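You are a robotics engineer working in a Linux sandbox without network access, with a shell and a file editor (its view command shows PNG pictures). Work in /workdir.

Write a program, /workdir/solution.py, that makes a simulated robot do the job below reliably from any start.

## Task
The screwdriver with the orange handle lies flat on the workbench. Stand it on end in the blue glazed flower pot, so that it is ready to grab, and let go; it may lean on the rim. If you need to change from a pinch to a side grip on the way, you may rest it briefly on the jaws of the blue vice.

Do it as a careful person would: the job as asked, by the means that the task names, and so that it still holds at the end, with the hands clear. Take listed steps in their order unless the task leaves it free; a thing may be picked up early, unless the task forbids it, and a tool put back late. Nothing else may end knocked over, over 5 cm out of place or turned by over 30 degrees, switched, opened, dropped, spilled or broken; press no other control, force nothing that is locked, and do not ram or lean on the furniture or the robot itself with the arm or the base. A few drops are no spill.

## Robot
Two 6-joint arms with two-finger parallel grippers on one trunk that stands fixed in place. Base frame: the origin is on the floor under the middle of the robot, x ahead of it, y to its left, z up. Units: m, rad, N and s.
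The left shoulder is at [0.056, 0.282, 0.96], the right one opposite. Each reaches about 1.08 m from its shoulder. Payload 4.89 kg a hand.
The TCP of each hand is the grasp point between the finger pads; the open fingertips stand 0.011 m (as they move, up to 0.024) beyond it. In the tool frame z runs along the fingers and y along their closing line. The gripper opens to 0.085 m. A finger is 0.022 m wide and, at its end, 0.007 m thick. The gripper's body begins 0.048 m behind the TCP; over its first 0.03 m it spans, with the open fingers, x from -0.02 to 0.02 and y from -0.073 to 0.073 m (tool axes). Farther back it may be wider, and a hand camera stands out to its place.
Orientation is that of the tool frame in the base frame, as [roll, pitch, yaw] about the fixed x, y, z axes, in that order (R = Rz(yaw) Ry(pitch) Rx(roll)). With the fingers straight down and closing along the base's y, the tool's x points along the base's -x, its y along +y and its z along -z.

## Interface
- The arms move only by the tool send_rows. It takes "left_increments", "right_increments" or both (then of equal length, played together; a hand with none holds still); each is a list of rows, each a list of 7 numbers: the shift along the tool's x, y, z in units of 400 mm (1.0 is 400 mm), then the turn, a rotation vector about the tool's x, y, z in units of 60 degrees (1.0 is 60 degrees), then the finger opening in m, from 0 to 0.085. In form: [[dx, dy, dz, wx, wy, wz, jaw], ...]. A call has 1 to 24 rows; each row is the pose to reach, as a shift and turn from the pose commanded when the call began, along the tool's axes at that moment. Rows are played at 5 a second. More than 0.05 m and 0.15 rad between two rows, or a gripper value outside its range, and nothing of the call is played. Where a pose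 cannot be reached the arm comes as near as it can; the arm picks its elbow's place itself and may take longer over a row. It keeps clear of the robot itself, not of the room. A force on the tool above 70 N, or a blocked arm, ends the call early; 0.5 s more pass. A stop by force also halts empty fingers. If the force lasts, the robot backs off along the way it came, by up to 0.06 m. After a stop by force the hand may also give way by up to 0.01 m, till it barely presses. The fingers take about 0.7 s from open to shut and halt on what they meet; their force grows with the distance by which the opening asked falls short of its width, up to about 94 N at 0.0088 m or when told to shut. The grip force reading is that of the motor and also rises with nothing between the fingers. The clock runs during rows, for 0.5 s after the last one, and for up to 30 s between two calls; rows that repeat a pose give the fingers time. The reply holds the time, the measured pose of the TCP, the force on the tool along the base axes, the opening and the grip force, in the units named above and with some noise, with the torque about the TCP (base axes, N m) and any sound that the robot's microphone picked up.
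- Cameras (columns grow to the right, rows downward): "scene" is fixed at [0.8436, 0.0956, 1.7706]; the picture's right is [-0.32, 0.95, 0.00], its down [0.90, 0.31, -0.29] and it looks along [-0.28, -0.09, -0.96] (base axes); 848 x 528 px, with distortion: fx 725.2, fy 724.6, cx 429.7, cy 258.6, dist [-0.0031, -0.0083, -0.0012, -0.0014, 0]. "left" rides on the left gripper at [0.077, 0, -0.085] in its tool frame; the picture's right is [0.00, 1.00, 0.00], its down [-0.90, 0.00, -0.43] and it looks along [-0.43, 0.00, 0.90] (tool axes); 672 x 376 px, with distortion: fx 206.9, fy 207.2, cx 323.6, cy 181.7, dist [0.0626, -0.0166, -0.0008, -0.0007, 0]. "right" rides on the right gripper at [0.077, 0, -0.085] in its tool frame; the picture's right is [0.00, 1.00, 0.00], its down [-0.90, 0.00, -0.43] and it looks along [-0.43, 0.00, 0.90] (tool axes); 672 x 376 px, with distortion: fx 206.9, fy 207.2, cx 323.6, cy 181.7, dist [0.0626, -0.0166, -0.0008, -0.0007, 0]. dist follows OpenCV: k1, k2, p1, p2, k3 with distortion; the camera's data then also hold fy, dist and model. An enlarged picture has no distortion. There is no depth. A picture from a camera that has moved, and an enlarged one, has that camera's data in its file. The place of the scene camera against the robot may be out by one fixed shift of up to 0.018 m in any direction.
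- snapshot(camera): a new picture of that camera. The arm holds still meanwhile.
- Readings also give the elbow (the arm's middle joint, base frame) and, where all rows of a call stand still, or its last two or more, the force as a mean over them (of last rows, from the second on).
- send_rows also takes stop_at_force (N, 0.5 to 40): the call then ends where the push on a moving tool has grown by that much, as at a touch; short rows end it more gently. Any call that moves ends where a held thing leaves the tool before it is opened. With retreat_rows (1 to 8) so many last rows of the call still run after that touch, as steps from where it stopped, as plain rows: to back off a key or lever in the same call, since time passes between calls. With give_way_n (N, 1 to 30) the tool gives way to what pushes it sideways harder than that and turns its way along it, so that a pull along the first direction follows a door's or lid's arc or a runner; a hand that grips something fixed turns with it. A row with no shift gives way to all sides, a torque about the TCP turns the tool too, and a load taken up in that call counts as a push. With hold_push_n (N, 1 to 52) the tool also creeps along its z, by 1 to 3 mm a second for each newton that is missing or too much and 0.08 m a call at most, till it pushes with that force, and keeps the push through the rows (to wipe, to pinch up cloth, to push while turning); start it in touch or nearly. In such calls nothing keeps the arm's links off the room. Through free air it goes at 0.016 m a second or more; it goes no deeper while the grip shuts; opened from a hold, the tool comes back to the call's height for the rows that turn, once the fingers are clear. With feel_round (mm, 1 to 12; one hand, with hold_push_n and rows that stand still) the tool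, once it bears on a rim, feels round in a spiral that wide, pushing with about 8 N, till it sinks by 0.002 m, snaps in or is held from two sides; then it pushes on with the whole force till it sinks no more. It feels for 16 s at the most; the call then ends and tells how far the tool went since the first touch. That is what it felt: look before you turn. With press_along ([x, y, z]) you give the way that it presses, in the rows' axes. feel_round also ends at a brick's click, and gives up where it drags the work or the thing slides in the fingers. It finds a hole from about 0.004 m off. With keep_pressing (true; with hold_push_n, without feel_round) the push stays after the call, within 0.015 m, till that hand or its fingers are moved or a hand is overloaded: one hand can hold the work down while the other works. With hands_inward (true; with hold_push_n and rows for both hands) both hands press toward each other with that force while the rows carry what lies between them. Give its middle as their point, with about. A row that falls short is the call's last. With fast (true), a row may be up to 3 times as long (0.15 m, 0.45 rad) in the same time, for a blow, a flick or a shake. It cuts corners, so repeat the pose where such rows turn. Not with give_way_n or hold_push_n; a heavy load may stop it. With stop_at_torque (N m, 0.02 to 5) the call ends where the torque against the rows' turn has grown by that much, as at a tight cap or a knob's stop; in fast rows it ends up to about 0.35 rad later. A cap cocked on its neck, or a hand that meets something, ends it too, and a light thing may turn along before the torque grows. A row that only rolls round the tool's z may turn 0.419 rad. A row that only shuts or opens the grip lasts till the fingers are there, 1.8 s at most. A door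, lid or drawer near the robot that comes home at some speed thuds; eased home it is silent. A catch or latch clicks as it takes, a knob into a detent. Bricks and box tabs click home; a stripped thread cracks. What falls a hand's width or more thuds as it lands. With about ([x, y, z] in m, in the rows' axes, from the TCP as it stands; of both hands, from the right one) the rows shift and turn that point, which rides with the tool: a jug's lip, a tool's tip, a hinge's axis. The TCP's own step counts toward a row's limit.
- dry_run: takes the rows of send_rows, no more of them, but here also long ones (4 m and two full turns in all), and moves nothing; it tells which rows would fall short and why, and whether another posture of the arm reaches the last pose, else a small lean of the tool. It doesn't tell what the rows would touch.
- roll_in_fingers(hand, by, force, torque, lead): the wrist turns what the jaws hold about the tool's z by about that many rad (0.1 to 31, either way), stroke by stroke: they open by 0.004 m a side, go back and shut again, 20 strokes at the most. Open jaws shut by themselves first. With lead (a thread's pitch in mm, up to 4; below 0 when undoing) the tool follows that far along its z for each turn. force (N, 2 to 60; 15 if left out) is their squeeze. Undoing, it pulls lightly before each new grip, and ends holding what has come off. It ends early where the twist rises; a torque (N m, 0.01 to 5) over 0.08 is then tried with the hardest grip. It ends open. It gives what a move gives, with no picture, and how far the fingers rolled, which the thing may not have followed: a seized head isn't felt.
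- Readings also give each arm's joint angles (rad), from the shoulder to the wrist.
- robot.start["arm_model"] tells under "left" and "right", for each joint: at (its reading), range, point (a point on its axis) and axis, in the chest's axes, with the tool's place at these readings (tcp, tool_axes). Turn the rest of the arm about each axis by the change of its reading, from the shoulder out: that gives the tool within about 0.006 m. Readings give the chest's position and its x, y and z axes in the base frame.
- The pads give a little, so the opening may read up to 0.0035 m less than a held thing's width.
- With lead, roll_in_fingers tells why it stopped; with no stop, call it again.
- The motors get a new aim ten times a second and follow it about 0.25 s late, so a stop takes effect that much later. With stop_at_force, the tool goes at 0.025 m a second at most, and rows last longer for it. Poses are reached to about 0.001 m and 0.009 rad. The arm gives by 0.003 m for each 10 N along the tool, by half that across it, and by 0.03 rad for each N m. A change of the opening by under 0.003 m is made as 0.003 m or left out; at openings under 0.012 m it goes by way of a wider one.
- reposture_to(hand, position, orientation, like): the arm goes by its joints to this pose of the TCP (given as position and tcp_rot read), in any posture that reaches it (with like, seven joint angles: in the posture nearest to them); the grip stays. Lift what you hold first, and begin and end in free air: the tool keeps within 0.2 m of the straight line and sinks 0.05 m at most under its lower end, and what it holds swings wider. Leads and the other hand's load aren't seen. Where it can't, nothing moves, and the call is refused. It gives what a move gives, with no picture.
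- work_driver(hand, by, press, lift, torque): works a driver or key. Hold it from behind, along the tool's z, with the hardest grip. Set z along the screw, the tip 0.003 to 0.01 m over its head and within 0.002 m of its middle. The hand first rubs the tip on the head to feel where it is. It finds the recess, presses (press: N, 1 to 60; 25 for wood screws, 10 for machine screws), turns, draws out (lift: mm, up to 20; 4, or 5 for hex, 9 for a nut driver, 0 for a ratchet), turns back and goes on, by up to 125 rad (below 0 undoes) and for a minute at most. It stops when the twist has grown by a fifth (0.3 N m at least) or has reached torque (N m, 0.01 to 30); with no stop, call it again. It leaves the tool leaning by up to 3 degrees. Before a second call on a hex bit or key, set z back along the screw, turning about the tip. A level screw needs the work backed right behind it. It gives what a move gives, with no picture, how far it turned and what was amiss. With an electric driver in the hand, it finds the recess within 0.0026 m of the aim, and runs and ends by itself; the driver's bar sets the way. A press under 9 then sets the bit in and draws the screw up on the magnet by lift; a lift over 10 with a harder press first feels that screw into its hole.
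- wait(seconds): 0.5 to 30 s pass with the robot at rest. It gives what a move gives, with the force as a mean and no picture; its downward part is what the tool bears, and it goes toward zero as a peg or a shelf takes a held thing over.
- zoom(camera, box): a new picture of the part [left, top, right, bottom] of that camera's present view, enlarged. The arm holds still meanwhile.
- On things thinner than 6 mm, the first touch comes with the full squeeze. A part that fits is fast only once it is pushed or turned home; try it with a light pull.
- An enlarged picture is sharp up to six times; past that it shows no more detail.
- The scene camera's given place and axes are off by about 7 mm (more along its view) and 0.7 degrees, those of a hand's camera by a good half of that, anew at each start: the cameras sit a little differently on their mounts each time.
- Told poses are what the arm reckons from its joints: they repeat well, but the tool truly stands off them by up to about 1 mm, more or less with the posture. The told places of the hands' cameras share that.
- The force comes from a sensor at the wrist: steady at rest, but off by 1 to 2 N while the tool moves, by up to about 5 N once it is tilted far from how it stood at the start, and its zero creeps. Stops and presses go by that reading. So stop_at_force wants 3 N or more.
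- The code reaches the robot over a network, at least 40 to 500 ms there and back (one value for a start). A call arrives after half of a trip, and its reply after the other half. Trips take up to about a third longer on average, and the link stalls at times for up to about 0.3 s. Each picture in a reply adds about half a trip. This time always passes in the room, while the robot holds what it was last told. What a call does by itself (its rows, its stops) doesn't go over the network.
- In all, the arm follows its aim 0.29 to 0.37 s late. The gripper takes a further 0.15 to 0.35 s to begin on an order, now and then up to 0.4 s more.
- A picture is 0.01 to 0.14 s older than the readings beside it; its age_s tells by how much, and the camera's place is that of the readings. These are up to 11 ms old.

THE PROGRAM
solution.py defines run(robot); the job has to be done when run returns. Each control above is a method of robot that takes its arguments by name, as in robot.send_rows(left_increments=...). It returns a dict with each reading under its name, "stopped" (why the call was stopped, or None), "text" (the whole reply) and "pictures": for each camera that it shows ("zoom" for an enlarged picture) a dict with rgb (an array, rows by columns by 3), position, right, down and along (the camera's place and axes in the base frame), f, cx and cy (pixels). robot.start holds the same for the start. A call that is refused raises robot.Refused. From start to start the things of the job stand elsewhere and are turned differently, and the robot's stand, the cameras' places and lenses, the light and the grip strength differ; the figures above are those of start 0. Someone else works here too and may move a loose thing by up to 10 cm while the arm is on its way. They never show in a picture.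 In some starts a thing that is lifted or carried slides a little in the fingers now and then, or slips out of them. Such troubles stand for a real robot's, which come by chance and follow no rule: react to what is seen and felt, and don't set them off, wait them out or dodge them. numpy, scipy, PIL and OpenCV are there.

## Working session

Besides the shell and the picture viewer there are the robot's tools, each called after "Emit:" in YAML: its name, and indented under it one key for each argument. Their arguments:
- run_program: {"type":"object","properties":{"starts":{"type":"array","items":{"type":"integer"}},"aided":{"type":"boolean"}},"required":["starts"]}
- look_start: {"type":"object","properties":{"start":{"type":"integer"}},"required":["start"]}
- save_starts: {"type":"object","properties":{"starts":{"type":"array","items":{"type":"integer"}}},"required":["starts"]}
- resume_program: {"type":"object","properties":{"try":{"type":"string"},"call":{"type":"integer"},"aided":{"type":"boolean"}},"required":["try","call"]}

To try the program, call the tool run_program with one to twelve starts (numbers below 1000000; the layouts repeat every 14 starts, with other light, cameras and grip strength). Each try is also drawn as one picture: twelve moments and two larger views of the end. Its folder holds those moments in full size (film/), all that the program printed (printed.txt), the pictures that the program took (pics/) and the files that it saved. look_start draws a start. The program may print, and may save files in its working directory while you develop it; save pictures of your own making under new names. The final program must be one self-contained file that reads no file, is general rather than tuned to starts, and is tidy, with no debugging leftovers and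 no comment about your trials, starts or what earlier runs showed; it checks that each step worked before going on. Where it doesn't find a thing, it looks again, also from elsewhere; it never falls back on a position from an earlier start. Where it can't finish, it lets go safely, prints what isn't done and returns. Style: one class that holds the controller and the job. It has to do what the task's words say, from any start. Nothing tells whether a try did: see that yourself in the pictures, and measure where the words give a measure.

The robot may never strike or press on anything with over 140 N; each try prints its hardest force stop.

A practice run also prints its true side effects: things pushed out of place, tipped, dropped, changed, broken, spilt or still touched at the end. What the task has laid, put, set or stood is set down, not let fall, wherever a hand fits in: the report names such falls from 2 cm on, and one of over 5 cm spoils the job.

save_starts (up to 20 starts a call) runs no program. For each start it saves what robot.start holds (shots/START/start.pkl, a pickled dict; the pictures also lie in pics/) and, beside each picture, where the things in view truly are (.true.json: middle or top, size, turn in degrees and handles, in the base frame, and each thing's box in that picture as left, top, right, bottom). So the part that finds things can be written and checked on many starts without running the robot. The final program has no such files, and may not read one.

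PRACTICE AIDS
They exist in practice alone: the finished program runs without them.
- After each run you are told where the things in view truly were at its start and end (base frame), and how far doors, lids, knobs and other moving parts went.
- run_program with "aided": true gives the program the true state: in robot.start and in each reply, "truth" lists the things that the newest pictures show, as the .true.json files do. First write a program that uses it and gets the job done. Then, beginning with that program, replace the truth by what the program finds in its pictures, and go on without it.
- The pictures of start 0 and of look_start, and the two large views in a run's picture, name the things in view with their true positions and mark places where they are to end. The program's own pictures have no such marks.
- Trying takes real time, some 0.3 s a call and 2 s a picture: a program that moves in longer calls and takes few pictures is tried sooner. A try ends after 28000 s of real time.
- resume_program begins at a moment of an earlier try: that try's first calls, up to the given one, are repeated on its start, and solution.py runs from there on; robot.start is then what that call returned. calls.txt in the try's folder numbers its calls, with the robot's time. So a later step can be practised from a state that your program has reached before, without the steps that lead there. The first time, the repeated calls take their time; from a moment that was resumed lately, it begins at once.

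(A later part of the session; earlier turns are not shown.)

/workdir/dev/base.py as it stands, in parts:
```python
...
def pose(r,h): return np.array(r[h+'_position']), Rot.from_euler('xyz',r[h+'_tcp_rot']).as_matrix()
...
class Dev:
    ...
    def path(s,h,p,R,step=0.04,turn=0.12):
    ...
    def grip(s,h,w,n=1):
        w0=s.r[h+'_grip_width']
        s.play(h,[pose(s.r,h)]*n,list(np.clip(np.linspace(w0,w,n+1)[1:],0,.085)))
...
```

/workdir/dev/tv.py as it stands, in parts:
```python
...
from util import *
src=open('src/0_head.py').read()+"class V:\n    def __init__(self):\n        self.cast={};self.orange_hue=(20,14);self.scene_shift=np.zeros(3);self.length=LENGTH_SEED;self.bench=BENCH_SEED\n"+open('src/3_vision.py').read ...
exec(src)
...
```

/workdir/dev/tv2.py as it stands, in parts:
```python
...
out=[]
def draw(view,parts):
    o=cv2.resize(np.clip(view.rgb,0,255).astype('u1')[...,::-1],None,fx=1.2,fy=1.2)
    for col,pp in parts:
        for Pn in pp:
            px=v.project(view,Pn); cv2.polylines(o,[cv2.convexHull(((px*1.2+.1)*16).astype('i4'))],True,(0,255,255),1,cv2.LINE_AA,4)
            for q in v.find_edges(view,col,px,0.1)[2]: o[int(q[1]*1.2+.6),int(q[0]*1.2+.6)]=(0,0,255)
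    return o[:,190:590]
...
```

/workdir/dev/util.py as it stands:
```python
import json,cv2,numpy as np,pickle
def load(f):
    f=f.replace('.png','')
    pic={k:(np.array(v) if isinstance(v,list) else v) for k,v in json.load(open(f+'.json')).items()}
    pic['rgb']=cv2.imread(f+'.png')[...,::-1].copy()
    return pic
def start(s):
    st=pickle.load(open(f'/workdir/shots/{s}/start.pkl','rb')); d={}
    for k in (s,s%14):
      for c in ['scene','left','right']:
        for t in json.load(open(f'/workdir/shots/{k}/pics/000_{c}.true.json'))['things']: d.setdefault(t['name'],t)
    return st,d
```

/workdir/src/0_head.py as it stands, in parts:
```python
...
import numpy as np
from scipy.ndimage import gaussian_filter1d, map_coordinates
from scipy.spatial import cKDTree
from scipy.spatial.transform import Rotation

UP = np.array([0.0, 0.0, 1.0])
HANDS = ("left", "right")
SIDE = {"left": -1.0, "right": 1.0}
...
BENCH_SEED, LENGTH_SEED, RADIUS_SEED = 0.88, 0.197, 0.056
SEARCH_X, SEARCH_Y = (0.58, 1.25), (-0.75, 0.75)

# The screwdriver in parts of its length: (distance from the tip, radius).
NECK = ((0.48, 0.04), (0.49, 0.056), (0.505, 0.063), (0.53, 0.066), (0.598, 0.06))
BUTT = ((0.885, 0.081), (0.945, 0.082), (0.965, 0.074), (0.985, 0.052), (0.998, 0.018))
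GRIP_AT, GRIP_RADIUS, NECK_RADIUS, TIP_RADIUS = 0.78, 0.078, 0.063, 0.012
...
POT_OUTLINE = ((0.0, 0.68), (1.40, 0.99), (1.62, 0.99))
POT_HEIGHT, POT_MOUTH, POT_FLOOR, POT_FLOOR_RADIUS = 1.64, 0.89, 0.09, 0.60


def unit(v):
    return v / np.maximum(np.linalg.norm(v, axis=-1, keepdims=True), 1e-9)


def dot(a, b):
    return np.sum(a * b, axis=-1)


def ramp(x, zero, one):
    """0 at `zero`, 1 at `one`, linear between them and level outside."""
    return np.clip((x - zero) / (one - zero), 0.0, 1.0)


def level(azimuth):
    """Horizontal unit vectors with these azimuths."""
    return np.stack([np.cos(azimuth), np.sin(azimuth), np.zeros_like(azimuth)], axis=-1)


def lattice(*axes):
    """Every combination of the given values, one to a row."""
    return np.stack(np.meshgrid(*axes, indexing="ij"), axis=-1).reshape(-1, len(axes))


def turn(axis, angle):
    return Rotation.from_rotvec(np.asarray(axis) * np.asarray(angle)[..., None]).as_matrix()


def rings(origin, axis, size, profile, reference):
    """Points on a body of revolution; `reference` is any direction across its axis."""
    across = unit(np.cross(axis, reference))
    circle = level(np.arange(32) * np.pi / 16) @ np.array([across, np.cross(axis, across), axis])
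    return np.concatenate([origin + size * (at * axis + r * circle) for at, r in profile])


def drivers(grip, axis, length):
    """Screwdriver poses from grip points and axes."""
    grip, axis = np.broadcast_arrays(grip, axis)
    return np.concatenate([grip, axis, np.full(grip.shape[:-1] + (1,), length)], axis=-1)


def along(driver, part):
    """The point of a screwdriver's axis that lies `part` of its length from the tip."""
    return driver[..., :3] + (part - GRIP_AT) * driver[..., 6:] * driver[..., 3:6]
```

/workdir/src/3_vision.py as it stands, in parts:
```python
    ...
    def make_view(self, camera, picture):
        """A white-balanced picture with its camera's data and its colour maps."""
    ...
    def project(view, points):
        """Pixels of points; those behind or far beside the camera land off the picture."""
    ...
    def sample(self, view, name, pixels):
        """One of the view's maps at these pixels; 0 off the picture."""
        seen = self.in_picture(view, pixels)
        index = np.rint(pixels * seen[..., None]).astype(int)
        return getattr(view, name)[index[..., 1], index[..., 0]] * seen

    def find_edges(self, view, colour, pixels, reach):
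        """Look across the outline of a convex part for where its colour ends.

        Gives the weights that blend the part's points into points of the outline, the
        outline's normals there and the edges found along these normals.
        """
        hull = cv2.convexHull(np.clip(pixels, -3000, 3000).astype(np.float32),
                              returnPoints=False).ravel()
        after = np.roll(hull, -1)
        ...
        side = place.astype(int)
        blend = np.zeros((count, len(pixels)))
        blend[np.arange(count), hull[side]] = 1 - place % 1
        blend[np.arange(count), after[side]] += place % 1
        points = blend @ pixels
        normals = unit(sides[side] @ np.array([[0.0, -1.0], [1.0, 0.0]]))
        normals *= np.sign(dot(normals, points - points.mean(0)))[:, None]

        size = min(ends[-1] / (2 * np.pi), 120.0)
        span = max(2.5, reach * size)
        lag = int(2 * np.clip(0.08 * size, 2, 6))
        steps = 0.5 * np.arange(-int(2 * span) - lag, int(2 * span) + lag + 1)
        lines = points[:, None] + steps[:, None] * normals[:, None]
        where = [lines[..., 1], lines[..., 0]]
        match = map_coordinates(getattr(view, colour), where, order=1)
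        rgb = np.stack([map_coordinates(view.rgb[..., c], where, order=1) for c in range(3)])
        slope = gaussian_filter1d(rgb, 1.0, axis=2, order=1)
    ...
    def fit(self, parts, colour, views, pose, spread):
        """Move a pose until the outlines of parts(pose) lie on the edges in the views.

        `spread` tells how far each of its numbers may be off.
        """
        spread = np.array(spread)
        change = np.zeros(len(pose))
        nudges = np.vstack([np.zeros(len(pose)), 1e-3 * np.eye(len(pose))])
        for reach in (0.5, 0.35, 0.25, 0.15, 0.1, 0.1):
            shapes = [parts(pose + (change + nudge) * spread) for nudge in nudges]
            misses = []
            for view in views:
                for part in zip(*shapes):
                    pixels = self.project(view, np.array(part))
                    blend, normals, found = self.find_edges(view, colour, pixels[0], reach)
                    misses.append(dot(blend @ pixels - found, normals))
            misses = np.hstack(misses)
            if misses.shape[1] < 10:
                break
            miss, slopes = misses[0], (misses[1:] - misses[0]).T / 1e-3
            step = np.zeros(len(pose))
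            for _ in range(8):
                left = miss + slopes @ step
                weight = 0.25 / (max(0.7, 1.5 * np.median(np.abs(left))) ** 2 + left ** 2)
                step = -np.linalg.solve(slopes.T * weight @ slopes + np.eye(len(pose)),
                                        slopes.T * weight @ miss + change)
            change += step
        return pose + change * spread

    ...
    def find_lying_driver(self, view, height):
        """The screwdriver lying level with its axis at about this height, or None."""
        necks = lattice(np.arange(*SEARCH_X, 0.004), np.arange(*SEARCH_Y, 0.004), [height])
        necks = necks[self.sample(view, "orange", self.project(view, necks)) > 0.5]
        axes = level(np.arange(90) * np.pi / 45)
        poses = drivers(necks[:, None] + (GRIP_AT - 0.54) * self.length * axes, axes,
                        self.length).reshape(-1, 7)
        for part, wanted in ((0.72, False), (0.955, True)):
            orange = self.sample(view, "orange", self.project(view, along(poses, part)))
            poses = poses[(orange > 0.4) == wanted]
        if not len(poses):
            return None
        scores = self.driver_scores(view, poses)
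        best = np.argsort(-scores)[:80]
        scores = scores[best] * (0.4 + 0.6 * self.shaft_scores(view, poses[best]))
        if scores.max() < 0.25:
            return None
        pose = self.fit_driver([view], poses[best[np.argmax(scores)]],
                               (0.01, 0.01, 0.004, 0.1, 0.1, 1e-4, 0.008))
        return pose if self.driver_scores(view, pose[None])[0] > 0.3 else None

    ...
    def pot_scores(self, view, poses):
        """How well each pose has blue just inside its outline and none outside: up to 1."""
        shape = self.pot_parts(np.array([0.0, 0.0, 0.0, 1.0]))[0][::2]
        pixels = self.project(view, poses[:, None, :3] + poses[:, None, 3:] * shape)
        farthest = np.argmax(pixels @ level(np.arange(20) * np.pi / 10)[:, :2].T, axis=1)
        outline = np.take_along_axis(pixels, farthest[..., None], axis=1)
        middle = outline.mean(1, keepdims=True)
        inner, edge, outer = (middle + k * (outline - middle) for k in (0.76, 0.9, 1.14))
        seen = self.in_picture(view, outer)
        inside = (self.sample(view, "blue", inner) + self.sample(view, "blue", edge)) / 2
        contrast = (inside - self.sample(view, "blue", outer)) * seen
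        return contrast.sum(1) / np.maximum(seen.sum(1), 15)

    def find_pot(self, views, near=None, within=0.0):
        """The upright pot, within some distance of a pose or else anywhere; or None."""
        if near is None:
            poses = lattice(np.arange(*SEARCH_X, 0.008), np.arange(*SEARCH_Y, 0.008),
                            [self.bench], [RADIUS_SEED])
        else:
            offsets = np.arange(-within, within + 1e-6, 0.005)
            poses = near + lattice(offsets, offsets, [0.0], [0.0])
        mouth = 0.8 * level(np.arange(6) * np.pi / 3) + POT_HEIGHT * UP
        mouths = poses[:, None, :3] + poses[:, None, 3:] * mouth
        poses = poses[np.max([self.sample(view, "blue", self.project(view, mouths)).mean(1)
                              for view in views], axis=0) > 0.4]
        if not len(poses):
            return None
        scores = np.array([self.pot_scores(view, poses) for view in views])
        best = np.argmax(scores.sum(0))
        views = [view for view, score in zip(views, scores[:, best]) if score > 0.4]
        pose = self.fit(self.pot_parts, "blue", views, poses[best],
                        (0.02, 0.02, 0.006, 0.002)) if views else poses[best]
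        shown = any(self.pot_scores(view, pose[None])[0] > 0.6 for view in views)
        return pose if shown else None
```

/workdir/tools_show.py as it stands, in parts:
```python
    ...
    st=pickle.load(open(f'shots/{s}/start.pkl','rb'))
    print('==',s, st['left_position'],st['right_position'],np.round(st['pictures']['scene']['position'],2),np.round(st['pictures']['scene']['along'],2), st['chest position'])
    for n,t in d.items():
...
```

View /workdir/my/g.png

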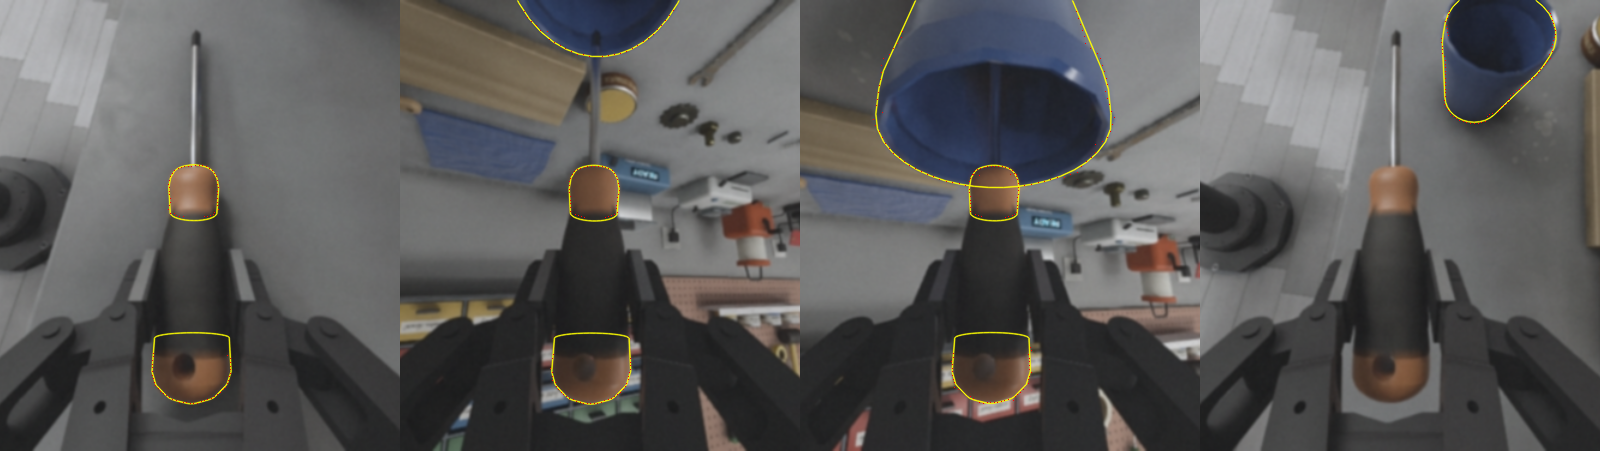

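```bash
cd /workdir && python3 - <<'E'
import re
p='src/0_head.py'; s=open(p).read()
s=s.replace('''# The screwdriver in parts of its length: (distance from the tip, radius).
NECK = ((0.48, 0.04), (0.49, 0.056), (0.505, 0.063), (0.53, 0.066), (0.598, 0.06))''','''# The orange ends of the handle in parts of the screwdriver's length, as (distance from
# the tip, radius).  Each begins at its seam with the dark grip.
NECK = ((0.598, 0.06), (0.53, 0.066), (0.505, 0.063), (0.49, 0.056), (0.48, 0.04))''')
s=s.replace("np.arange(32) * np.pi / 16","np.arange(RING) * 2 * np.pi / RING").replace("    circle = level(np.arange(RING) * 2 * np.pi / RING) @ np.array([across, np.cross(axis, across), axis])","    circle = compass(RING) @ np.array([across, np.cross(axis, across), axis])")
s=s.replace('''def lattice(''','''def compass(count):
    """So many horizontal unit vectors, evenly spread."""
    return level(np.arange(count) * 2 * np.pi / count)


def lattice(''')
s=s.replace("POT_FLOOR_RADIUS = 1.64, 0.89, 0.09, 0.60\n","POT_FLOOR_RADIUS = 1.64, 0.89, 0.09, 0.60\nRING = 32\n")
open(p,'w').write(s)
p='src/3_vision.py'; s=open(p).read()
a=s.index("    def find_edges"); b=s.index("        size = min(ends")
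s=s[:a]+'''    def outline(self, view, part, seam):
        """Index pairs of the points between which a convex part's visible outline runs.

        With `seam`, its first ring joins another part and shows only on the camera's side.
        """
        pixels = np.clip(self.project(view, part), -3000, 3000).astype(np.float32)
        hull = cv2.convexHull(pixels, returnPoints=False).ravel()
        pairs = np.stack([hull, np.roll(hull, -1)], axis=1)
        if not seam:
            return pairs
        ring = part[:RING]
        facing = np.flatnonzero(dot(unit(ring - ring.mean(0)), unit(view.position - ring)) > 0.4)
        return np.vstack([pairs[pairs.max(1) >= RING], np.stack([facing, (facing + 1) % RING], 1)])

    def find_edges(self, view, colour, part, reach):
        """Look across a part's outline for where its colour ends.

        Gives the weights that blend the part's points into points of the outline, the
        outline's normals there and the edges found along these normals.
        """
        pixels = self.project(view, part)
        first, second = self.outline(view, part, seam=colour == "orange").T
        sides = pixels[second] - pixels[first]
        ends = np.concatenate([[0.0], np.cumsum(np.linalg.norm(sides, axis=1) + 1e-9)])
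        count = int(np.clip(ends[-1] / 3, 16, 120))
        place = np.interp((np.arange(count) + 0.5) * ends[-1] / count, ends, np.arange(len(ends)))
        side = place.astype(int)
        blend = np.zeros((count, len(pixels)))
        blend[np.arange(count), first[side]] = 1 - place % 1
        blend[np.arange(count), second[side]] += place % 1
        points = blend @ pixels
        normals = unit(sides[side] @ np.array([[0.0, -1.0], [1.0, 0.0]]))
        normals *= np.sign(dot(normals, points - points.mean(0)))[:, None]

'''+s[b:]
s=s.replace('''                    pixels = self.project(view, np.array(part))
                    blend, normals, found = self.find_edges(view, colour, pixels[0], reach)
                    misses.append(dot(blend @ pixels - found, normals))''','''                    blend, normals, found = self.find_edges(view, colour, part[0], reach)
                    misses.append(dot(blend @ self.project(view, np.array(part)) - found, normals))''')
s=s.replace("level(np.arange(90) * np.pi / 45)","compass(90)").replace("level(np.arange(20) * np.pi / 10)","compass(20)").replace("level(np.arange(6) * np.pi / 3)","compass(6)")
s=s.replace('''        shown = any(self.pot_scores(view, pose[None])[0] > 0.6 for view in views)''','''        needed = 0.76 if near is None else 0.6
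        shown = any(self.pot_scores(view, pose[None])[0] > needed for view in views)''')
open(p,'w').write(s)
E
sed -i 's/v.find_edges(view,col,px,0.1)/v.find_edges(view,col,Pn,0.1)/' dev/tv2.py; python3 dev/tv2.py | head -9
cat > dev/vice.py <<'E'
import sys; sys.path.insert(0,'dev')
from tv import *
v=V(); out=[]
BOX=[((-0.025,0.025),(-0.062,0.062),(0.04,0.118)),((0.075,0.115),(-0.062,0.062),(0.0,0.118)),((0.115,0.185),(-0.04,0.04),(0,0.09)),((0.035,0.2),(-0.072,0.072),(0,0.018)),((-0.06,-0.04),(-0.095,0.095),(0.045,0.065))]
for s,pic in ((0,load('runs/002_start0/pics/004_right')),(0,start(0)[0]['pictures']['right']),(13,start(13)[0]['pictures']['right']),(1,start(1)[0]['pictures']['scene'])):
    T=start(s)[1]; J=np.array(T['bench vice jaw']['centre'])-[0,0,.081]; a=unit(np.array(T['bench vice jaw']['axis'])); M=np.array([a,np.cross(UP,a),UP])
    view=v.make_view('x',pic); o=cv2.resize(pic['rgb'][...,::-1],None,fx=1.5,fy=1.5)
    for b in BOX:
        C=lattice(*b); px=v.project(view,J+C@M)*1.5
        for i in range(8):
            for j in range(i):
                if (C[i]!=C[j]).sum()==1: cv2.line(o,tuple(px[i].astype(int)),tuple(px[j].astype(int)),(0,255,255),1)
    c=v.project(view,J+[0.06,0,.05])*1.5
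    out.append(cv2.getRectSubPix(o,(380,380),(max(c[0],190),min(c[1],o.shape[0]-190))))
cv2.imwrite('my/g.png',np.hstack(out))
E
python3 dev/vice.py
```

```text
[ -3.1256  -6.1974   7.5743  -2.8169  -0.5945  -0.0002 -12.1493]
[ -2.7406  -6.9024   4.7688  -5.4572  -1.1441  -0.0008 -11.0852]
[-2.5633 -7.2642  2.2336 -7.7924 -1.6239 -0.0021 -8.4955] [  0.0209 -13.4944   2.2339]
[ -2.772   -7.8971  -1.6898 -14.2639  -0.1502 -73.7158  -3.8731]
held [ -2.1442  -7.9376   1.206  -10.1414   0.8791 -76.3758  -8.4955]
held [ -2.6748  -7.0477 161.6243 -10.6312  -0.0222 -65.3018  -8.4955]
held [-0.5847 -3.723   7.1835 67.1526 26.9079 -2.6202 -8.4955] [0.7912]
pot [-0.2324 -3.3699  0.35    0.2254] [0.3667]
held [-1.5304 -3.7474  7.2769 55.6685 23.6613 -1.8311 -8.4955] [0.8333]
```

View /workdir/my/g.png

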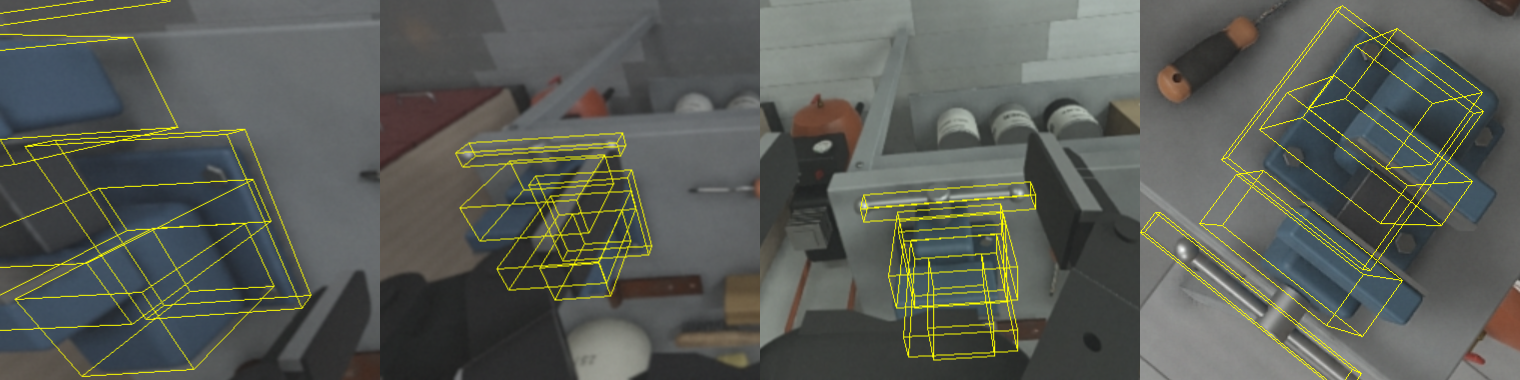

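```bash
cd /workdir && python3 - <<'E'
p='src/0_head.py'; s=open(p).read()
s=s.replace("RING = 32\n","""RING = 32

# The gripper: openings, the lower corner of a shut finger's pad, and balls (x, y, z, radius)
# that cover the fingers and the rest of the hand, all in the tool frame.
JAW_WIDE, JAW_READY = 0.085, 0.058
PAD_CORNER = np.array([-0.011, 0.0, 0.023])
FINGER_BALLS = [(0.0, side * y, z, r) for side in (-1, 1) for y, z, r in
                ((0.031, 0.006, 0.012), (0.036, -0.022, 0.015), (0.044, -0.055, 0.021))]
HAND_BALLS = np.array(
    FINGER_BALLS + [(0.0, 0.0, z, 0.042) for z in (-0.115, -0.155, -0.195, -0.235, -0.27)]
    + [(x, side * 0.02, z, 0.022) for side in (-1, 1) for x, z in ((0.0, -0.08), (-0.036, -0.1))]
    + [(0.079, 0.0, -0.097, 0.021)])
ARM_RADIUS = 0.046
""")
s=s.replace('''def drivers(''','''def frame(first, second):
    """Axes as columns: x along `first`, z as near to `second` as it can be."""
    y = unit(np.cross(second, first))
    return np.stack(np.broadcast_arrays(first, y, np.cross(first, y)), axis=-1)


def drivers(''')
s=s.replace("from scipy.ndimage import gaussian_filter1d, map_coordinates","from scipy.ndimage import gaussian_filter1d, map_coordinates, maximum_filter1d").replace("import Rotation","import Rotation, Slerp")
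s+='''def to_base(tool, driver):
    """A screwdriver pose in the tool frame, given in the base frame."""
    position, rotation = tool
    return drivers(position + rotation @ driver[:3], rotation @ driver[3:6], driver[6])


def to_tool(tool, driver):
    position, rotation = tool
    return drivers((driver[:3] - position) @ rotation, driver[3:6] @ rotation, driver[6])


def shifted(tool, shift):
    return tool[0] + shift, tool[1]


'''
open(p,'w').write(s)
E
cat > src/1_arm.py <<'E'
class ScrewdriverJob:
    """The controller and the job.  A step that fails raises RuntimeError with the reason."""

    def __init__(self, robot):
        self.robot = robot
        self.reading = robot.start
        self.arms = {hand: self.measure_arm(robot.start["arm_model"][hand]) for hand in HANDS}
        self.aim = {hand: self.tool(hand) for hand in HANDS}
        self.jaw = {hand: JAW_WIDE for hand in HANDS}
        self.cast = {}                      # each camera's colour cast
        self.orange_hue = (20.0, 14.0)      # middle and half width, in degrees
        self.scene_shift = np.zeros(3)      # correction of the scene camera's place
        self.bench = BENCH_SEED
        self.length = LENGTH_SEED
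        self.pot = None
        self.driver = None                  # the screwdriver where it last lay
        self.held = None                    # the screwdriver in the tool frame, while held
        self.hand = None                    # the hand at work
        self.clutter = None                 # points on other things that stand on the bench

    # ------------------------------------------------------------------ arm geometry

    def measure_arm(self, model):
        point, axis = np.array(model["point"]), np.array(model["axis"])
        return SimpleNamespace(
            shoulder=point[0] + self.robot.start["chest position"],
            upper=np.linalg.norm(np.cross(point[3] - point[1], axis[1])),
            fore=np.linalg.norm(np.cross(point[4] - point[3], axis[1])),
            inset=abs((point[5] - point[0]) @ axis[1]),
            wrist=abs((point[6] - point[5]) @ axis[5]),
            hand=abs((model["tcp"] - point[5]) @ axis[6]),
            limits=np.delete(model["range"], 2, axis=0))

    def joints(self, hand, tool):
        """The six joint angles for tool poses, elbow up; the elbow is 0 beyond reach."""
        arm, side = self.arms[hand], SIDE[hand]
        position, rotation = tool
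        x, y, z = np.moveaxis(rotation, -1, 0)
        wrist = position - arm.hand * z - arm.shoulder
        out = np.maximum(np.hypot(wrist[..., 0], wrist[..., 1]), arm.inset)
        heading = np.arctan2(wrist[..., 1], wrist[..., 0]) - np.arcsin(side * arm.inset / out)
        ahead, aside = level(heading), level(heading + np.pi / 2)
        link = unit(np.cross(z, aside))
        end = wrist - arm.wrist * link
        run, rise = dot(end, ahead), end[..., 2]
        elbow = np.arccos(np.clip((run ** 2 + rise ** 2 - arm.upper ** 2 - arm.fore ** 2)
                                  / (2 * arm.upper * arm.fore), -1, 1))
        lift = np.arctan2(run, rise) - np.arctan2(arm.fore * np.sin(elbow),
                                                  arm.upper + arm.fore * np.cos(elbow))
        return np.stack([side * heading, lift, elbow,
                         lift + elbow + np.arctan2(link[..., 2], dot(link, ahead)),
                         np.arccos(np.clip(side * dot(z, aside), -1, 1)),
                         side * np.arctan2(dot(y, link), -dot(x, link))], axis=-1)

    def links(self, hand, angles):
        """For joint angles: the tool pose, and the arm's corners from elbow to wrist."""
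        arm, side = self.arms[hand], SIDE[hand]
        ahead, aside = level(side * angles[..., 0]), level(side * angles[..., 0] + np.pi / 2)
        lift, bend, pitch, swing, roll = np.moveaxis(angles[..., 1:, None], -2, 0)
        elbow = arm.shoulder + arm.upper * (np.sin(lift) * ahead + np.cos(lift) * UP)
        end = elbow + arm.fore * (np.sin(lift + bend) * ahead + np.cos(lift + bend) * UP)
        link = np.cos(pitch - lift - bend) * ahead + np.sin(pitch - lift - bend) * UP
        corner = end + side * arm.inset * aside
        wrist = corner + arm.wrist * link
        z = side * np.cos(swing) * aside + np.sin(swing) * np.cross(aside, link)
        x = np.sin(side * roll) * np.cross(link, z) - np.cos(roll) * link
        return (wrist + arm.hand * z, frame(x, z)), np.stack([elbow, end, corner, wrist], axis=-2)

    def balls(self, hand, tool):
        """Middles and radii of balls that cover hand and forearm at these tool poses."""
        position, rotation = tool
        corners = self.links(hand, self.joints(hand, tool))[1]
        middles = [position[..., None, :] + HAND_BALLS[:, :3] @ np.swapaxes(rotation, -1, -2)]
        for k, parts in enumerate((np.linspace(0.3, 1, 6), np.linspace(-0.12, 1, 4), (-0.15, 0.5))):
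            start, end = corners[..., k:k + 1, :], corners[..., k + 1:k + 2, :]
            middles.append(start + np.array(parts)[:, None] * (end - start))
        middles = np.concatenate(middles, axis=-2)
        radii = np.full(middles.shape[-2], ARM_RADIUS)
        radii[:len(HAND_BALLS)] = HAND_BALLS[:, 3]
        return middles, radii

    def distance_to_things(self, points):
        """How far points are from the pot and from the other things on the bench."""
        distance = np.full(points.shape[:-1], 0.2)
        if self.clutter is not None:
            distance = np.minimum(distance, self.clutter.query(points, distance_upper_bound=0.12)[0])
        if self.pot is not None:
            height = (points[..., 2] - self.pot[2]) / self.pot[3]
            radius = self.pot[3] * np.interp(height, *np.transpose(POT_OUTLINE))
            out = np.linalg.norm(points[..., :2] - self.pot[:2], axis=-1) - radius
            over = (height - POT_HEIGHT) * self.pot[3]
            distance = np.minimum(distance, np.where((out > 0) & (over > 0), np.hypot(out, over),
                                                     np.maximum(out, over)))
        return distance

    def clearance(self, hand, tool):
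        """The least room around hand and forearm; only the fingers may go down to the bench."""
        middles, radii = self.balls(hand, tool)
        height = middles[..., 2] - self.bench - np.where(radii == ARM_RADIUS, 0.06, 0.0)
        height[..., :len(FINGER_BALLS)] = np.inf
        return (np.minimum(height, self.distance_to_things(middles)) - radii).min(-1)

    def lookout(self, hand):
        """The tool pose at which a hand waits, out of the way and with the bench in view."""
        inward = level(np.array(0.3 * SIDE[hand]))
        return (self.arms[hand].shoulder + [0.46, 0.0, 0.29],
                frame(-inward, -UP) @ turn([0, 1, 0], -0.4))

E
cat > src/2_motion.py <<'E'
    # ------------------------------------------------------------------ motion

    def tool(self, hand):
        return (np.array(self.reading[f"{hand}_position"]),
                Rotation.from_euler("xyz", self.reading[f"{hand}_tcp_rot"]).as_matrix())

    def play(self, hand, tools, jaws=None, **options):
        """Send a row for each tool pose.  Gives why the robot stopped early, or None."""
        steps = list(zip(tools, [self.jaw[hand]] * len(tools) if jaws is None else jaws))
        for first in range(0, len(steps), 24):
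            batch = steps[first:first + 24]
            origin, axes = self.aim[hand]
            rows = [np.concatenate([(position - origin) @ axes / 0.4,
                                    Rotation.from_matrix(axes.T @ rotation).as_rotvec() * 3 / np.pi,
                                    [jaw]]).tolist() for (position, rotation), jaw in batch]
            self.reading = self.robot.send_rows(**{f"{hand}_increments": rows}, **options)
            goal, self.jaw[hand] = batch[-1]
            stopped = self.reading["stopped"]
            self.aim[hand] = goal if self.is_at(hand, goal, 0.003) and not stopped else self.tool(hand)
            if self.held is not None and self.reading[f"{self.hand}_grip_width"] < 0.003:
                self.held = None
                raise RuntimeError("the screwdriver slipped out of the fingers")
            if stopped:
                return stopped
        return None

    def is_at(self, hand, tool, within):
        position, rotation = self.tool(hand)
        return max(np.linalg.norm(position - tool[0]),
                   0.2 * Rotation.from_matrix(rotation.T @ tool[1]).magnitude()) < within

    def spaced(self, hand, tools, step):
        """Poses at most `step` apart that lead from the present aim through the given ones."""
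        positions = np.array([tool[0] for tool in [self.aim[hand], *tools]])
        turns = Rotation.from_matrix([tool[1] for tool in [self.aim[hand], *tools]])
        rows = np.maximum(np.linalg.norm(np.diff(positions, axis=0), axis=1) / step,
                          (turns[:-1].inv() * turns[1:]).magnitude() / min(0.14, 6 * step))
        rows = np.concatenate([[0.0], np.cumsum(rows + 1e-6)])
        wanted = np.linspace(0, rows[-1], int(np.ceil(rows[-1])) + 1)[1:]
        return list(zip(np.transpose([np.interp(wanted, rows, p) for p in positions.T]),
                        Slerp(rows, turns)(wanted).as_matrix()))

    def move(self, hand, *tools, step=0.04):
        """Go through free air along straight lines, and come to rest."""
        path = self.spaced(hand, tools, step)
        stopped = self.play(hand, path + path[-1:])
        if stopped or not self.is_at(hand, tools[-1], 0.012):
            raise RuntimeError(f"the {hand} hand did not arrive ({stopped or 'it fell short'})")

    def travel(self, hand, goal):
        """Go to a pose within the joints' ranges, rising over what is in the way."""
        if self.is_at(hand, goal, 0.002):
            return
        angles = np.linspace(self.joints(hand, self.aim[hand]), self.joints(hand, goal), 40)
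        positions, rotations = self.links(hand, angles)[0]
        lifts = np.arange(0.0, 0.25, 0.01)
        tools = positions[:, None] + lifts[:, None] * UP, rotations[:, None]
        room = np.minimum(self.clearance(hand, tools), tools[0][..., 2] - self.bench - 0.07)
        if self.held is not None and hand == self.hand:
            load = along(to_base(tools, self.held)[..., None, :], np.linspace(0, 1, 6)[:, None])
            room = np.minimum(room, np.minimum(self.distance_to_things(load),
                                               load[..., 2] - self.bench - 0.03).min(-1))
        lift = maximum_filter1d(lifts[np.argmax(np.minimum(room, 0.02), axis=1)], 5)
        self.move(hand, *zip(positions + lift[:, None] * UP, rotations), goal)

    def set_jaw(self, hand, opening, rows=1):
        jaws = np.linspace(self.reading[f"{hand}_grip_width"], opening, rows + 1)[1:]
        self.play(hand, [self.aim[hand]] * rows, np.clip(jaws, 0.0, JAW_WIDE))

    def feel_to(self, hand, *tools, step, force):
        """Go slowly through these poses; tells whether the hand met something on the way."""
        return bool(self.play(hand, self.spaced(hand, tools, step), stop_at_force=force))

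E
cat > src/4_plan.py <<'E'
    def map_clutter(self, views):
        """Mark the space over the bench that is coloured in some view and bare in none."""
        points = lattice(np.arange(*SEARCH_X, 0.012), np.arange(*SEARCH_Y, 0.012),
                         self.bench + np.arange(0.03, 0.14, 0.02))
        coloured, bare = np.zeros((2, len(points)))
        for view in views:
            pixels = self.project(view, points)
            view.tinted = cv2.dilate(ramp(view.sat, 0.15, 0.3) * ramp(view.sat * view.value, 6, 14),
                                     np.ones((3, 3)))
            tinted = self.sample(view, "tinted", pixels) > 0.5
            coloured += tinted
            bare += ~tinted & (self.sample(view, "value", pixels) > 0.6 * np.median(view.value))
        own = along(self.driver, np.linspace(0.5, 1, 6)[:, None])
        keep = ((coloured >= 1) & (bare == 0) & (cKDTree(own).query(points)[0] > 0.04)
                & (np.linalg.norm(points[:, :2] - self.pot[:2], axis=1) > self.pot[3] + 0.02))
        self.clutter = cKDTree(points[keep]) if keep.any() else None

    # ------------------------------------------------------------------ planning

    def strain(self, hand, tools, rise):
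        """The cost of coming straight down to these tool poses; infinite where it can't be done."""
        other = HANDS[hand == "left"]
        idle = cKDTree(self.balls(other, self.lookout(other))[0])
        low, high = self.arms[hand].limits.T
        cost = 0.0
        for tool, least_bend in ((tools, 0.3), (shifted(tools, rise * UP), 0.16)):
            angles = self.joints(hand, tool)
            spare = np.minimum(angles - low, high - angles).min(-1)
            bend, swing = angles[..., 2], np.sin(angles[..., 4])
            room = np.minimum(self.clearance(hand, tool),
                              idle.query(self.balls(hand, tool)[0])[0].min(-1) - 0.12)
            possible = (spare > 0.05) & (bend > least_bend) & (swing > 0.45) & (room > 0.004)
            cost += np.where(possible, 0.5 * ramp(spare, 0.25, 0.05) + ramp(bend, 0.7, 0.2) ** 2
                             + ramp(swing, 0.8, 0.45) ** 2 + 4 * ramp(room, 0.04, 0.0) ** 2, np.inf)
        return cost

    @staticmethod
    def grip_pose(driver, slant, skew):
        """The tool pose that takes the handle, with the fingers slanted toward the tip."""
        square = frame(-driver[3:6], -UP)
        rotation = square @ turn(UP, skew) @ turn([0, 1, 0], slant)
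        depth = GRIP_RADIUS * driver[6] - 0.002
        corner = driver[:3] + square @ [PAD_CORNER[0] * ramp(slant, 0.7, 0.0), 0.0, depth]
        return corner - rotation @ PAD_CORNER, rotation

    def leaning_poses(self, azimuth, gap):
        """The screwdriver leaning in the pot toward these azimuths, `gap` off wall and rim."""
        radius, toward = self.pot[3], level(azimuth)
        back = POT_FLOOR_RADIUS * radius - TIP_RADIUS * self.length - gap
        run, rise = back + POT_MOUTH * radius - gap, (POT_HEIGHT - POT_FLOOR) * radius
        lean = np.arctan2(run, rise) - np.arcsin(NECK_RADIUS * self.length / np.hypot(run, rise))
        axis = np.cos(lean) * UP + np.sin(lean) * toward
        tip = self.pot[:3] + POT_FLOOR * radius * UP - back * toward
        return drivers(tip + GRIP_AT * self.length * axis, axis, self.length)

    @staticmethod
    def tool_for(driver, held, spin):
        """Tool poses that give the held screwdriver these poses; at spin 0 the hand is on top."""
        rotation = frame(driver[..., 3:6], -UP) @ turn([1, 0, 0], spin) @ frame(held[3:6], UP).T
        return driver[..., :3] - rotation @ held[:3], rotation

    def plan_placing(self, hand, held):
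        """The cost of the best way to set the screwdriver in the pot, its azimuth and spin."""
        azimuth, spin = np.radians(lattice(np.arange(0, 360, 15), np.arange(-120, 121, 20))).T
        tools = self.tool_for(self.leaning_poses(azimuth, 0.002), held, spin)
        cost = self.strain(hand, tools, 0.115) + 0.3 * spin ** 2
        best = np.argmin(cost)
        return cost[best], azimuth[best], spin[best]

    def grip_options(self, driver, hands=HANDS):
        """The possible grips on a screwdriver as (cost, hand, slant, skew), the best first."""
        slant, skew = np.radians(lattice(np.arange(0, 51, 10), [0, -5, 5, -10, 10])).T
        tools = tuple(map(np.array, zip(*(self.grip_pose(driver, *g) for g in zip(slant, skew)))))
        awkward = 3 * np.abs(slant - np.radians(42)) + 12 * np.abs(skew)
        return sorted(option for hand in hands
                      for option in zip(self.strain(hand, tools, 0.12) + awkward,
                                        [hand] * len(slant), slant, skew)
                      if np.isfinite(option[0]))

    def plan_grip(self, driver, hands=HANDS):
        """The best (cost, hand, slant, skew) with which one hand does the whole job, or None."""
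        best = None
        for cost, hand, slant, skew in self.grip_options(driver, hands):
            if best and cost >= best[0]:
                break
            cost += self.plan_placing(hand, to_tool(self.grip_pose(driver, slant, 0.0), driver))[0]
            if cost < (best[0] if best else np.inf):
                best = cost, hand, slant, skew
        return best

E
cat > src/5_job.py <<'E'
E
cat > dev/off.py <<'E'
import sys,time,glob; sys.path.insert(0,'/workdir/dev')
from util import *
exec(''.join(open(f).read() for f in sorted(glob.glob('/workdir/src/*.py'))))
np.set_printoptions(suppress=True,linewidth=200,precision=3)
def true_driver(sd):
    a=unit(np.array(sd['handles'][0])-sd['centre'])
    if sd['tilt']==0: a=-level(np.radians(sd['yaw']))
    L=sd['size'][0]; return drivers(np.array(sd['centre'])+a*L*(GRIP_AT-.5),a,L)
def true_pot(T):
    t=T['blue pot']; R=T['glazed flower pot']['size'][0]/2 if 'glazed flower pot' in T else t['size'][0]*1.06
    return np.array([t['top'][0],t['top'][1],t['top'][2]-0.005,R])
def true_vice(T):
    if 'bench vice jaw' not in T: return np.array([[0.75,-0.3,0.9]])
    J=np.array(T['bench vice jaw']['centre'])-[0,0,.081]; a=unit(np.array(T['bench vice jaw']['axis'])); M=np.array([a,np.cross(UP,a),UP])
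    B=[((-0.025,0.025),(-0.058,0.058),(0.04,0.13)),((0.075,0.115),(-0.058,0.058),(0.0,0.13)),((0.115,0.185),(-0.04,0.04),(0,0.09)),((0.035,0.2),(-0.072,0.072),(0,0.018)),((-0.06,-0.04),(-0.095,0.095),(0.045,0.065))]
    return J+np.vstack([lattice(*[np.linspace(*r,6) for r in b]) for b in B])@M
def job(st): return ScrewdriverJob(SimpleNamespace(start=st))
E
cat > dev/tp.py <<'E'
from off import *
rng=np.random.default_rng(0)
for s in range(14):
    st,T=start(s); J=job(st); J.pot=true_pot(T); d=true_driver(T['cross screwdriver']); J.bench=J.pot[2]; J.length=d[6]; J.clutter=cKDTree(true_vice(T))
    if s==0:
        for h in HANDS:
            q=J.joints(h,J.tool(h)); t=J.links(h,q)[0]; print(q,t[0]-J.tool(h)[0],abs(t[1]-J.tool(h)[1]).max(),J.joints(h,J.lookout(h)))
    t=time.time(); b=J.plan_grip(d); t=time.time()-t
    if b:
        g=J.grip_pose(d,b[2],b[3]); held=to_tool(J.grip_pose(d,b[2],0.),d); c,az,sp=J.plan_placing(b[1],held); tl=J.tool_for(J.leaning_poses(az,.002),held,sp)
        msg='%.1f %s slant %.0f skew %.0f | %.1f az %.0f spin %.0f'%(b[0],b[1],*np.degrees(b[2:]),c,np.degrees(az),np.degrees(sp))+' q %s %s room %.3f %.3f'%(J.joints(b[1],g)[[2,4,5]].round(1),J.joints(b[1],tl)[[2,4,5]].round(1),J.clearance(b[1],g),J.clearance(b[1],tl))
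    else: msg='none'
    n=[0,0,0]; P=J.pot.copy()
    for k in range(12):
        J.pot=P.copy(); e=d.copy(); sh=level(rng.uniform(0,6.3))*rng.uniform(.05,.1)
        if k%2: J.pot[:3]+=sh
        else: e[:3]+=sh; e[3:6]=turn(UP,rng.uniform(-.15,.15))@e[3:6]
        if J.distance_to_things(along(e,np.linspace(0,1,8)[:,None])).min()<0.03: continue
        n[0]+=1
        if not J.plan_grip(e): n[1+(not J.grip_options(e))]+=1
    print(s,msg,'t %.1f'%t,n)
E
cd dev && python3 tp.py
```

```text
[0.029 0.075 1.591 1.664 1.569 0.028] [-0.  0.  0.] 1.1102230246251565e-16 [-0.445 -0.319  1.685  1.667  1.304 -0.704]
[0.228 0.062 1.423 1.485 1.57  0.227] [ 0.  0. -0.] 2.220446049250313e-16 [-0.445 -0.319  1.685  1.667  1.304 -0.704]
0 0.2 left slant 40 skew 0 | 0.1 az 30 spin 0 q [1.1 0.9 2.1] [1.2 1.7 0.6] room 0.040 0.034 t 0.0 [12, 0, 0]
1 1.0 right slant 40 skew 0 | 0.4 az 135 spin -20 q [ 1.6  1.8 -2.9] [ 1.1  1.2 -1.8] room 0.035 0.029 t 0.0 [9, 0, 0]
2 2.7 right slant 40 skew 0 | 1.5 az 165 spin -100 q [1.8 1.4 3. ] [ 0.6  1.3 -0.8] room 0.033 0.028 t 0.1 [12, 0, 0]
3 2.3 left slant 10 skew 0 | 0.2 az 15 spin 0 q [1.  1.4 1.9] [1.4 2.  0.4] room 0.028 0.030 t 0.0 [12, 0, 0]
4 0.6 right slant 40 skew 0 | 0.5 az 300 spin 20 q [ 1.7  1.9 -2.7] [0.9 1.7 1. ] room 0.038 0.029 t 0.0 [10, 0, 2]
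5 2.1 right slant 10 skew 0 | 0.3 az 15 spin 0 q [ 0.9  1.7 -2. ] [ 1.3  1.5 -0. ] room 0.031 0.030 t 0.0 [1, 0, 0]
6 2.9 right slant 30 skew 0 | 1.1 az 300 spin 60 q [0.7 1.  1.5] [0.7 1.8 0.9] room 0.025 0.025 t 0.0 [12, 1, 2]
7 2.0 left slant 40 skew 0 | 0.7 az 120 spin -40 q [ 0.5  2.1 -2.4] [1.  2.  1.7] room 0.049 0.026 t 0.0 [12, 0, 0]
8 2.3 left slant 40 skew 0 | 0.1 az 30 spin 0 q [1.9 1.3 2.8] [1.3 1.7 0.5] room 0.013 0.034 t 0.1 [9, 0, 0]
9 4.9 right slant 20 skew -5 | 0.7 az 105 spin -40 q [1.6 1.5 3. ] [ 0.8  1.2 -0.9] room 0.018 0.026 t 0.1 [10, 0, 2]
10 0.5 left slant 40 skew 0 | 0.3 az 45 spin -20 q [1.  1.  2.2] [1.  1.7 0.9] room 0.036 0.029 t 0.0 [10, 0, 1]
11 1.6 right slant 30 skew 0 | 0.8 az 150 spin -60 q [1.2 1.1 2.2] [ 1.   1.1 -1.2] room 0.032 0.026 t 0.0 [12, 0, 0]
12 1.0 right slant 40 skew 0 | 0.7 az 150 spin -60 q [1.2 0.9 1.3] [ 1.   1.2 -1.2] room 0.032 0.028 t 0.0 [12, 0, 0]
13 1.4 left slant 40 skew 0 | 0.7 az 75 spin -60 q [ 0.6  2.  -2.6] [0.9 1.5 0.8] room 0.029 0.027 t 0.0 [5, 0, 0]
```

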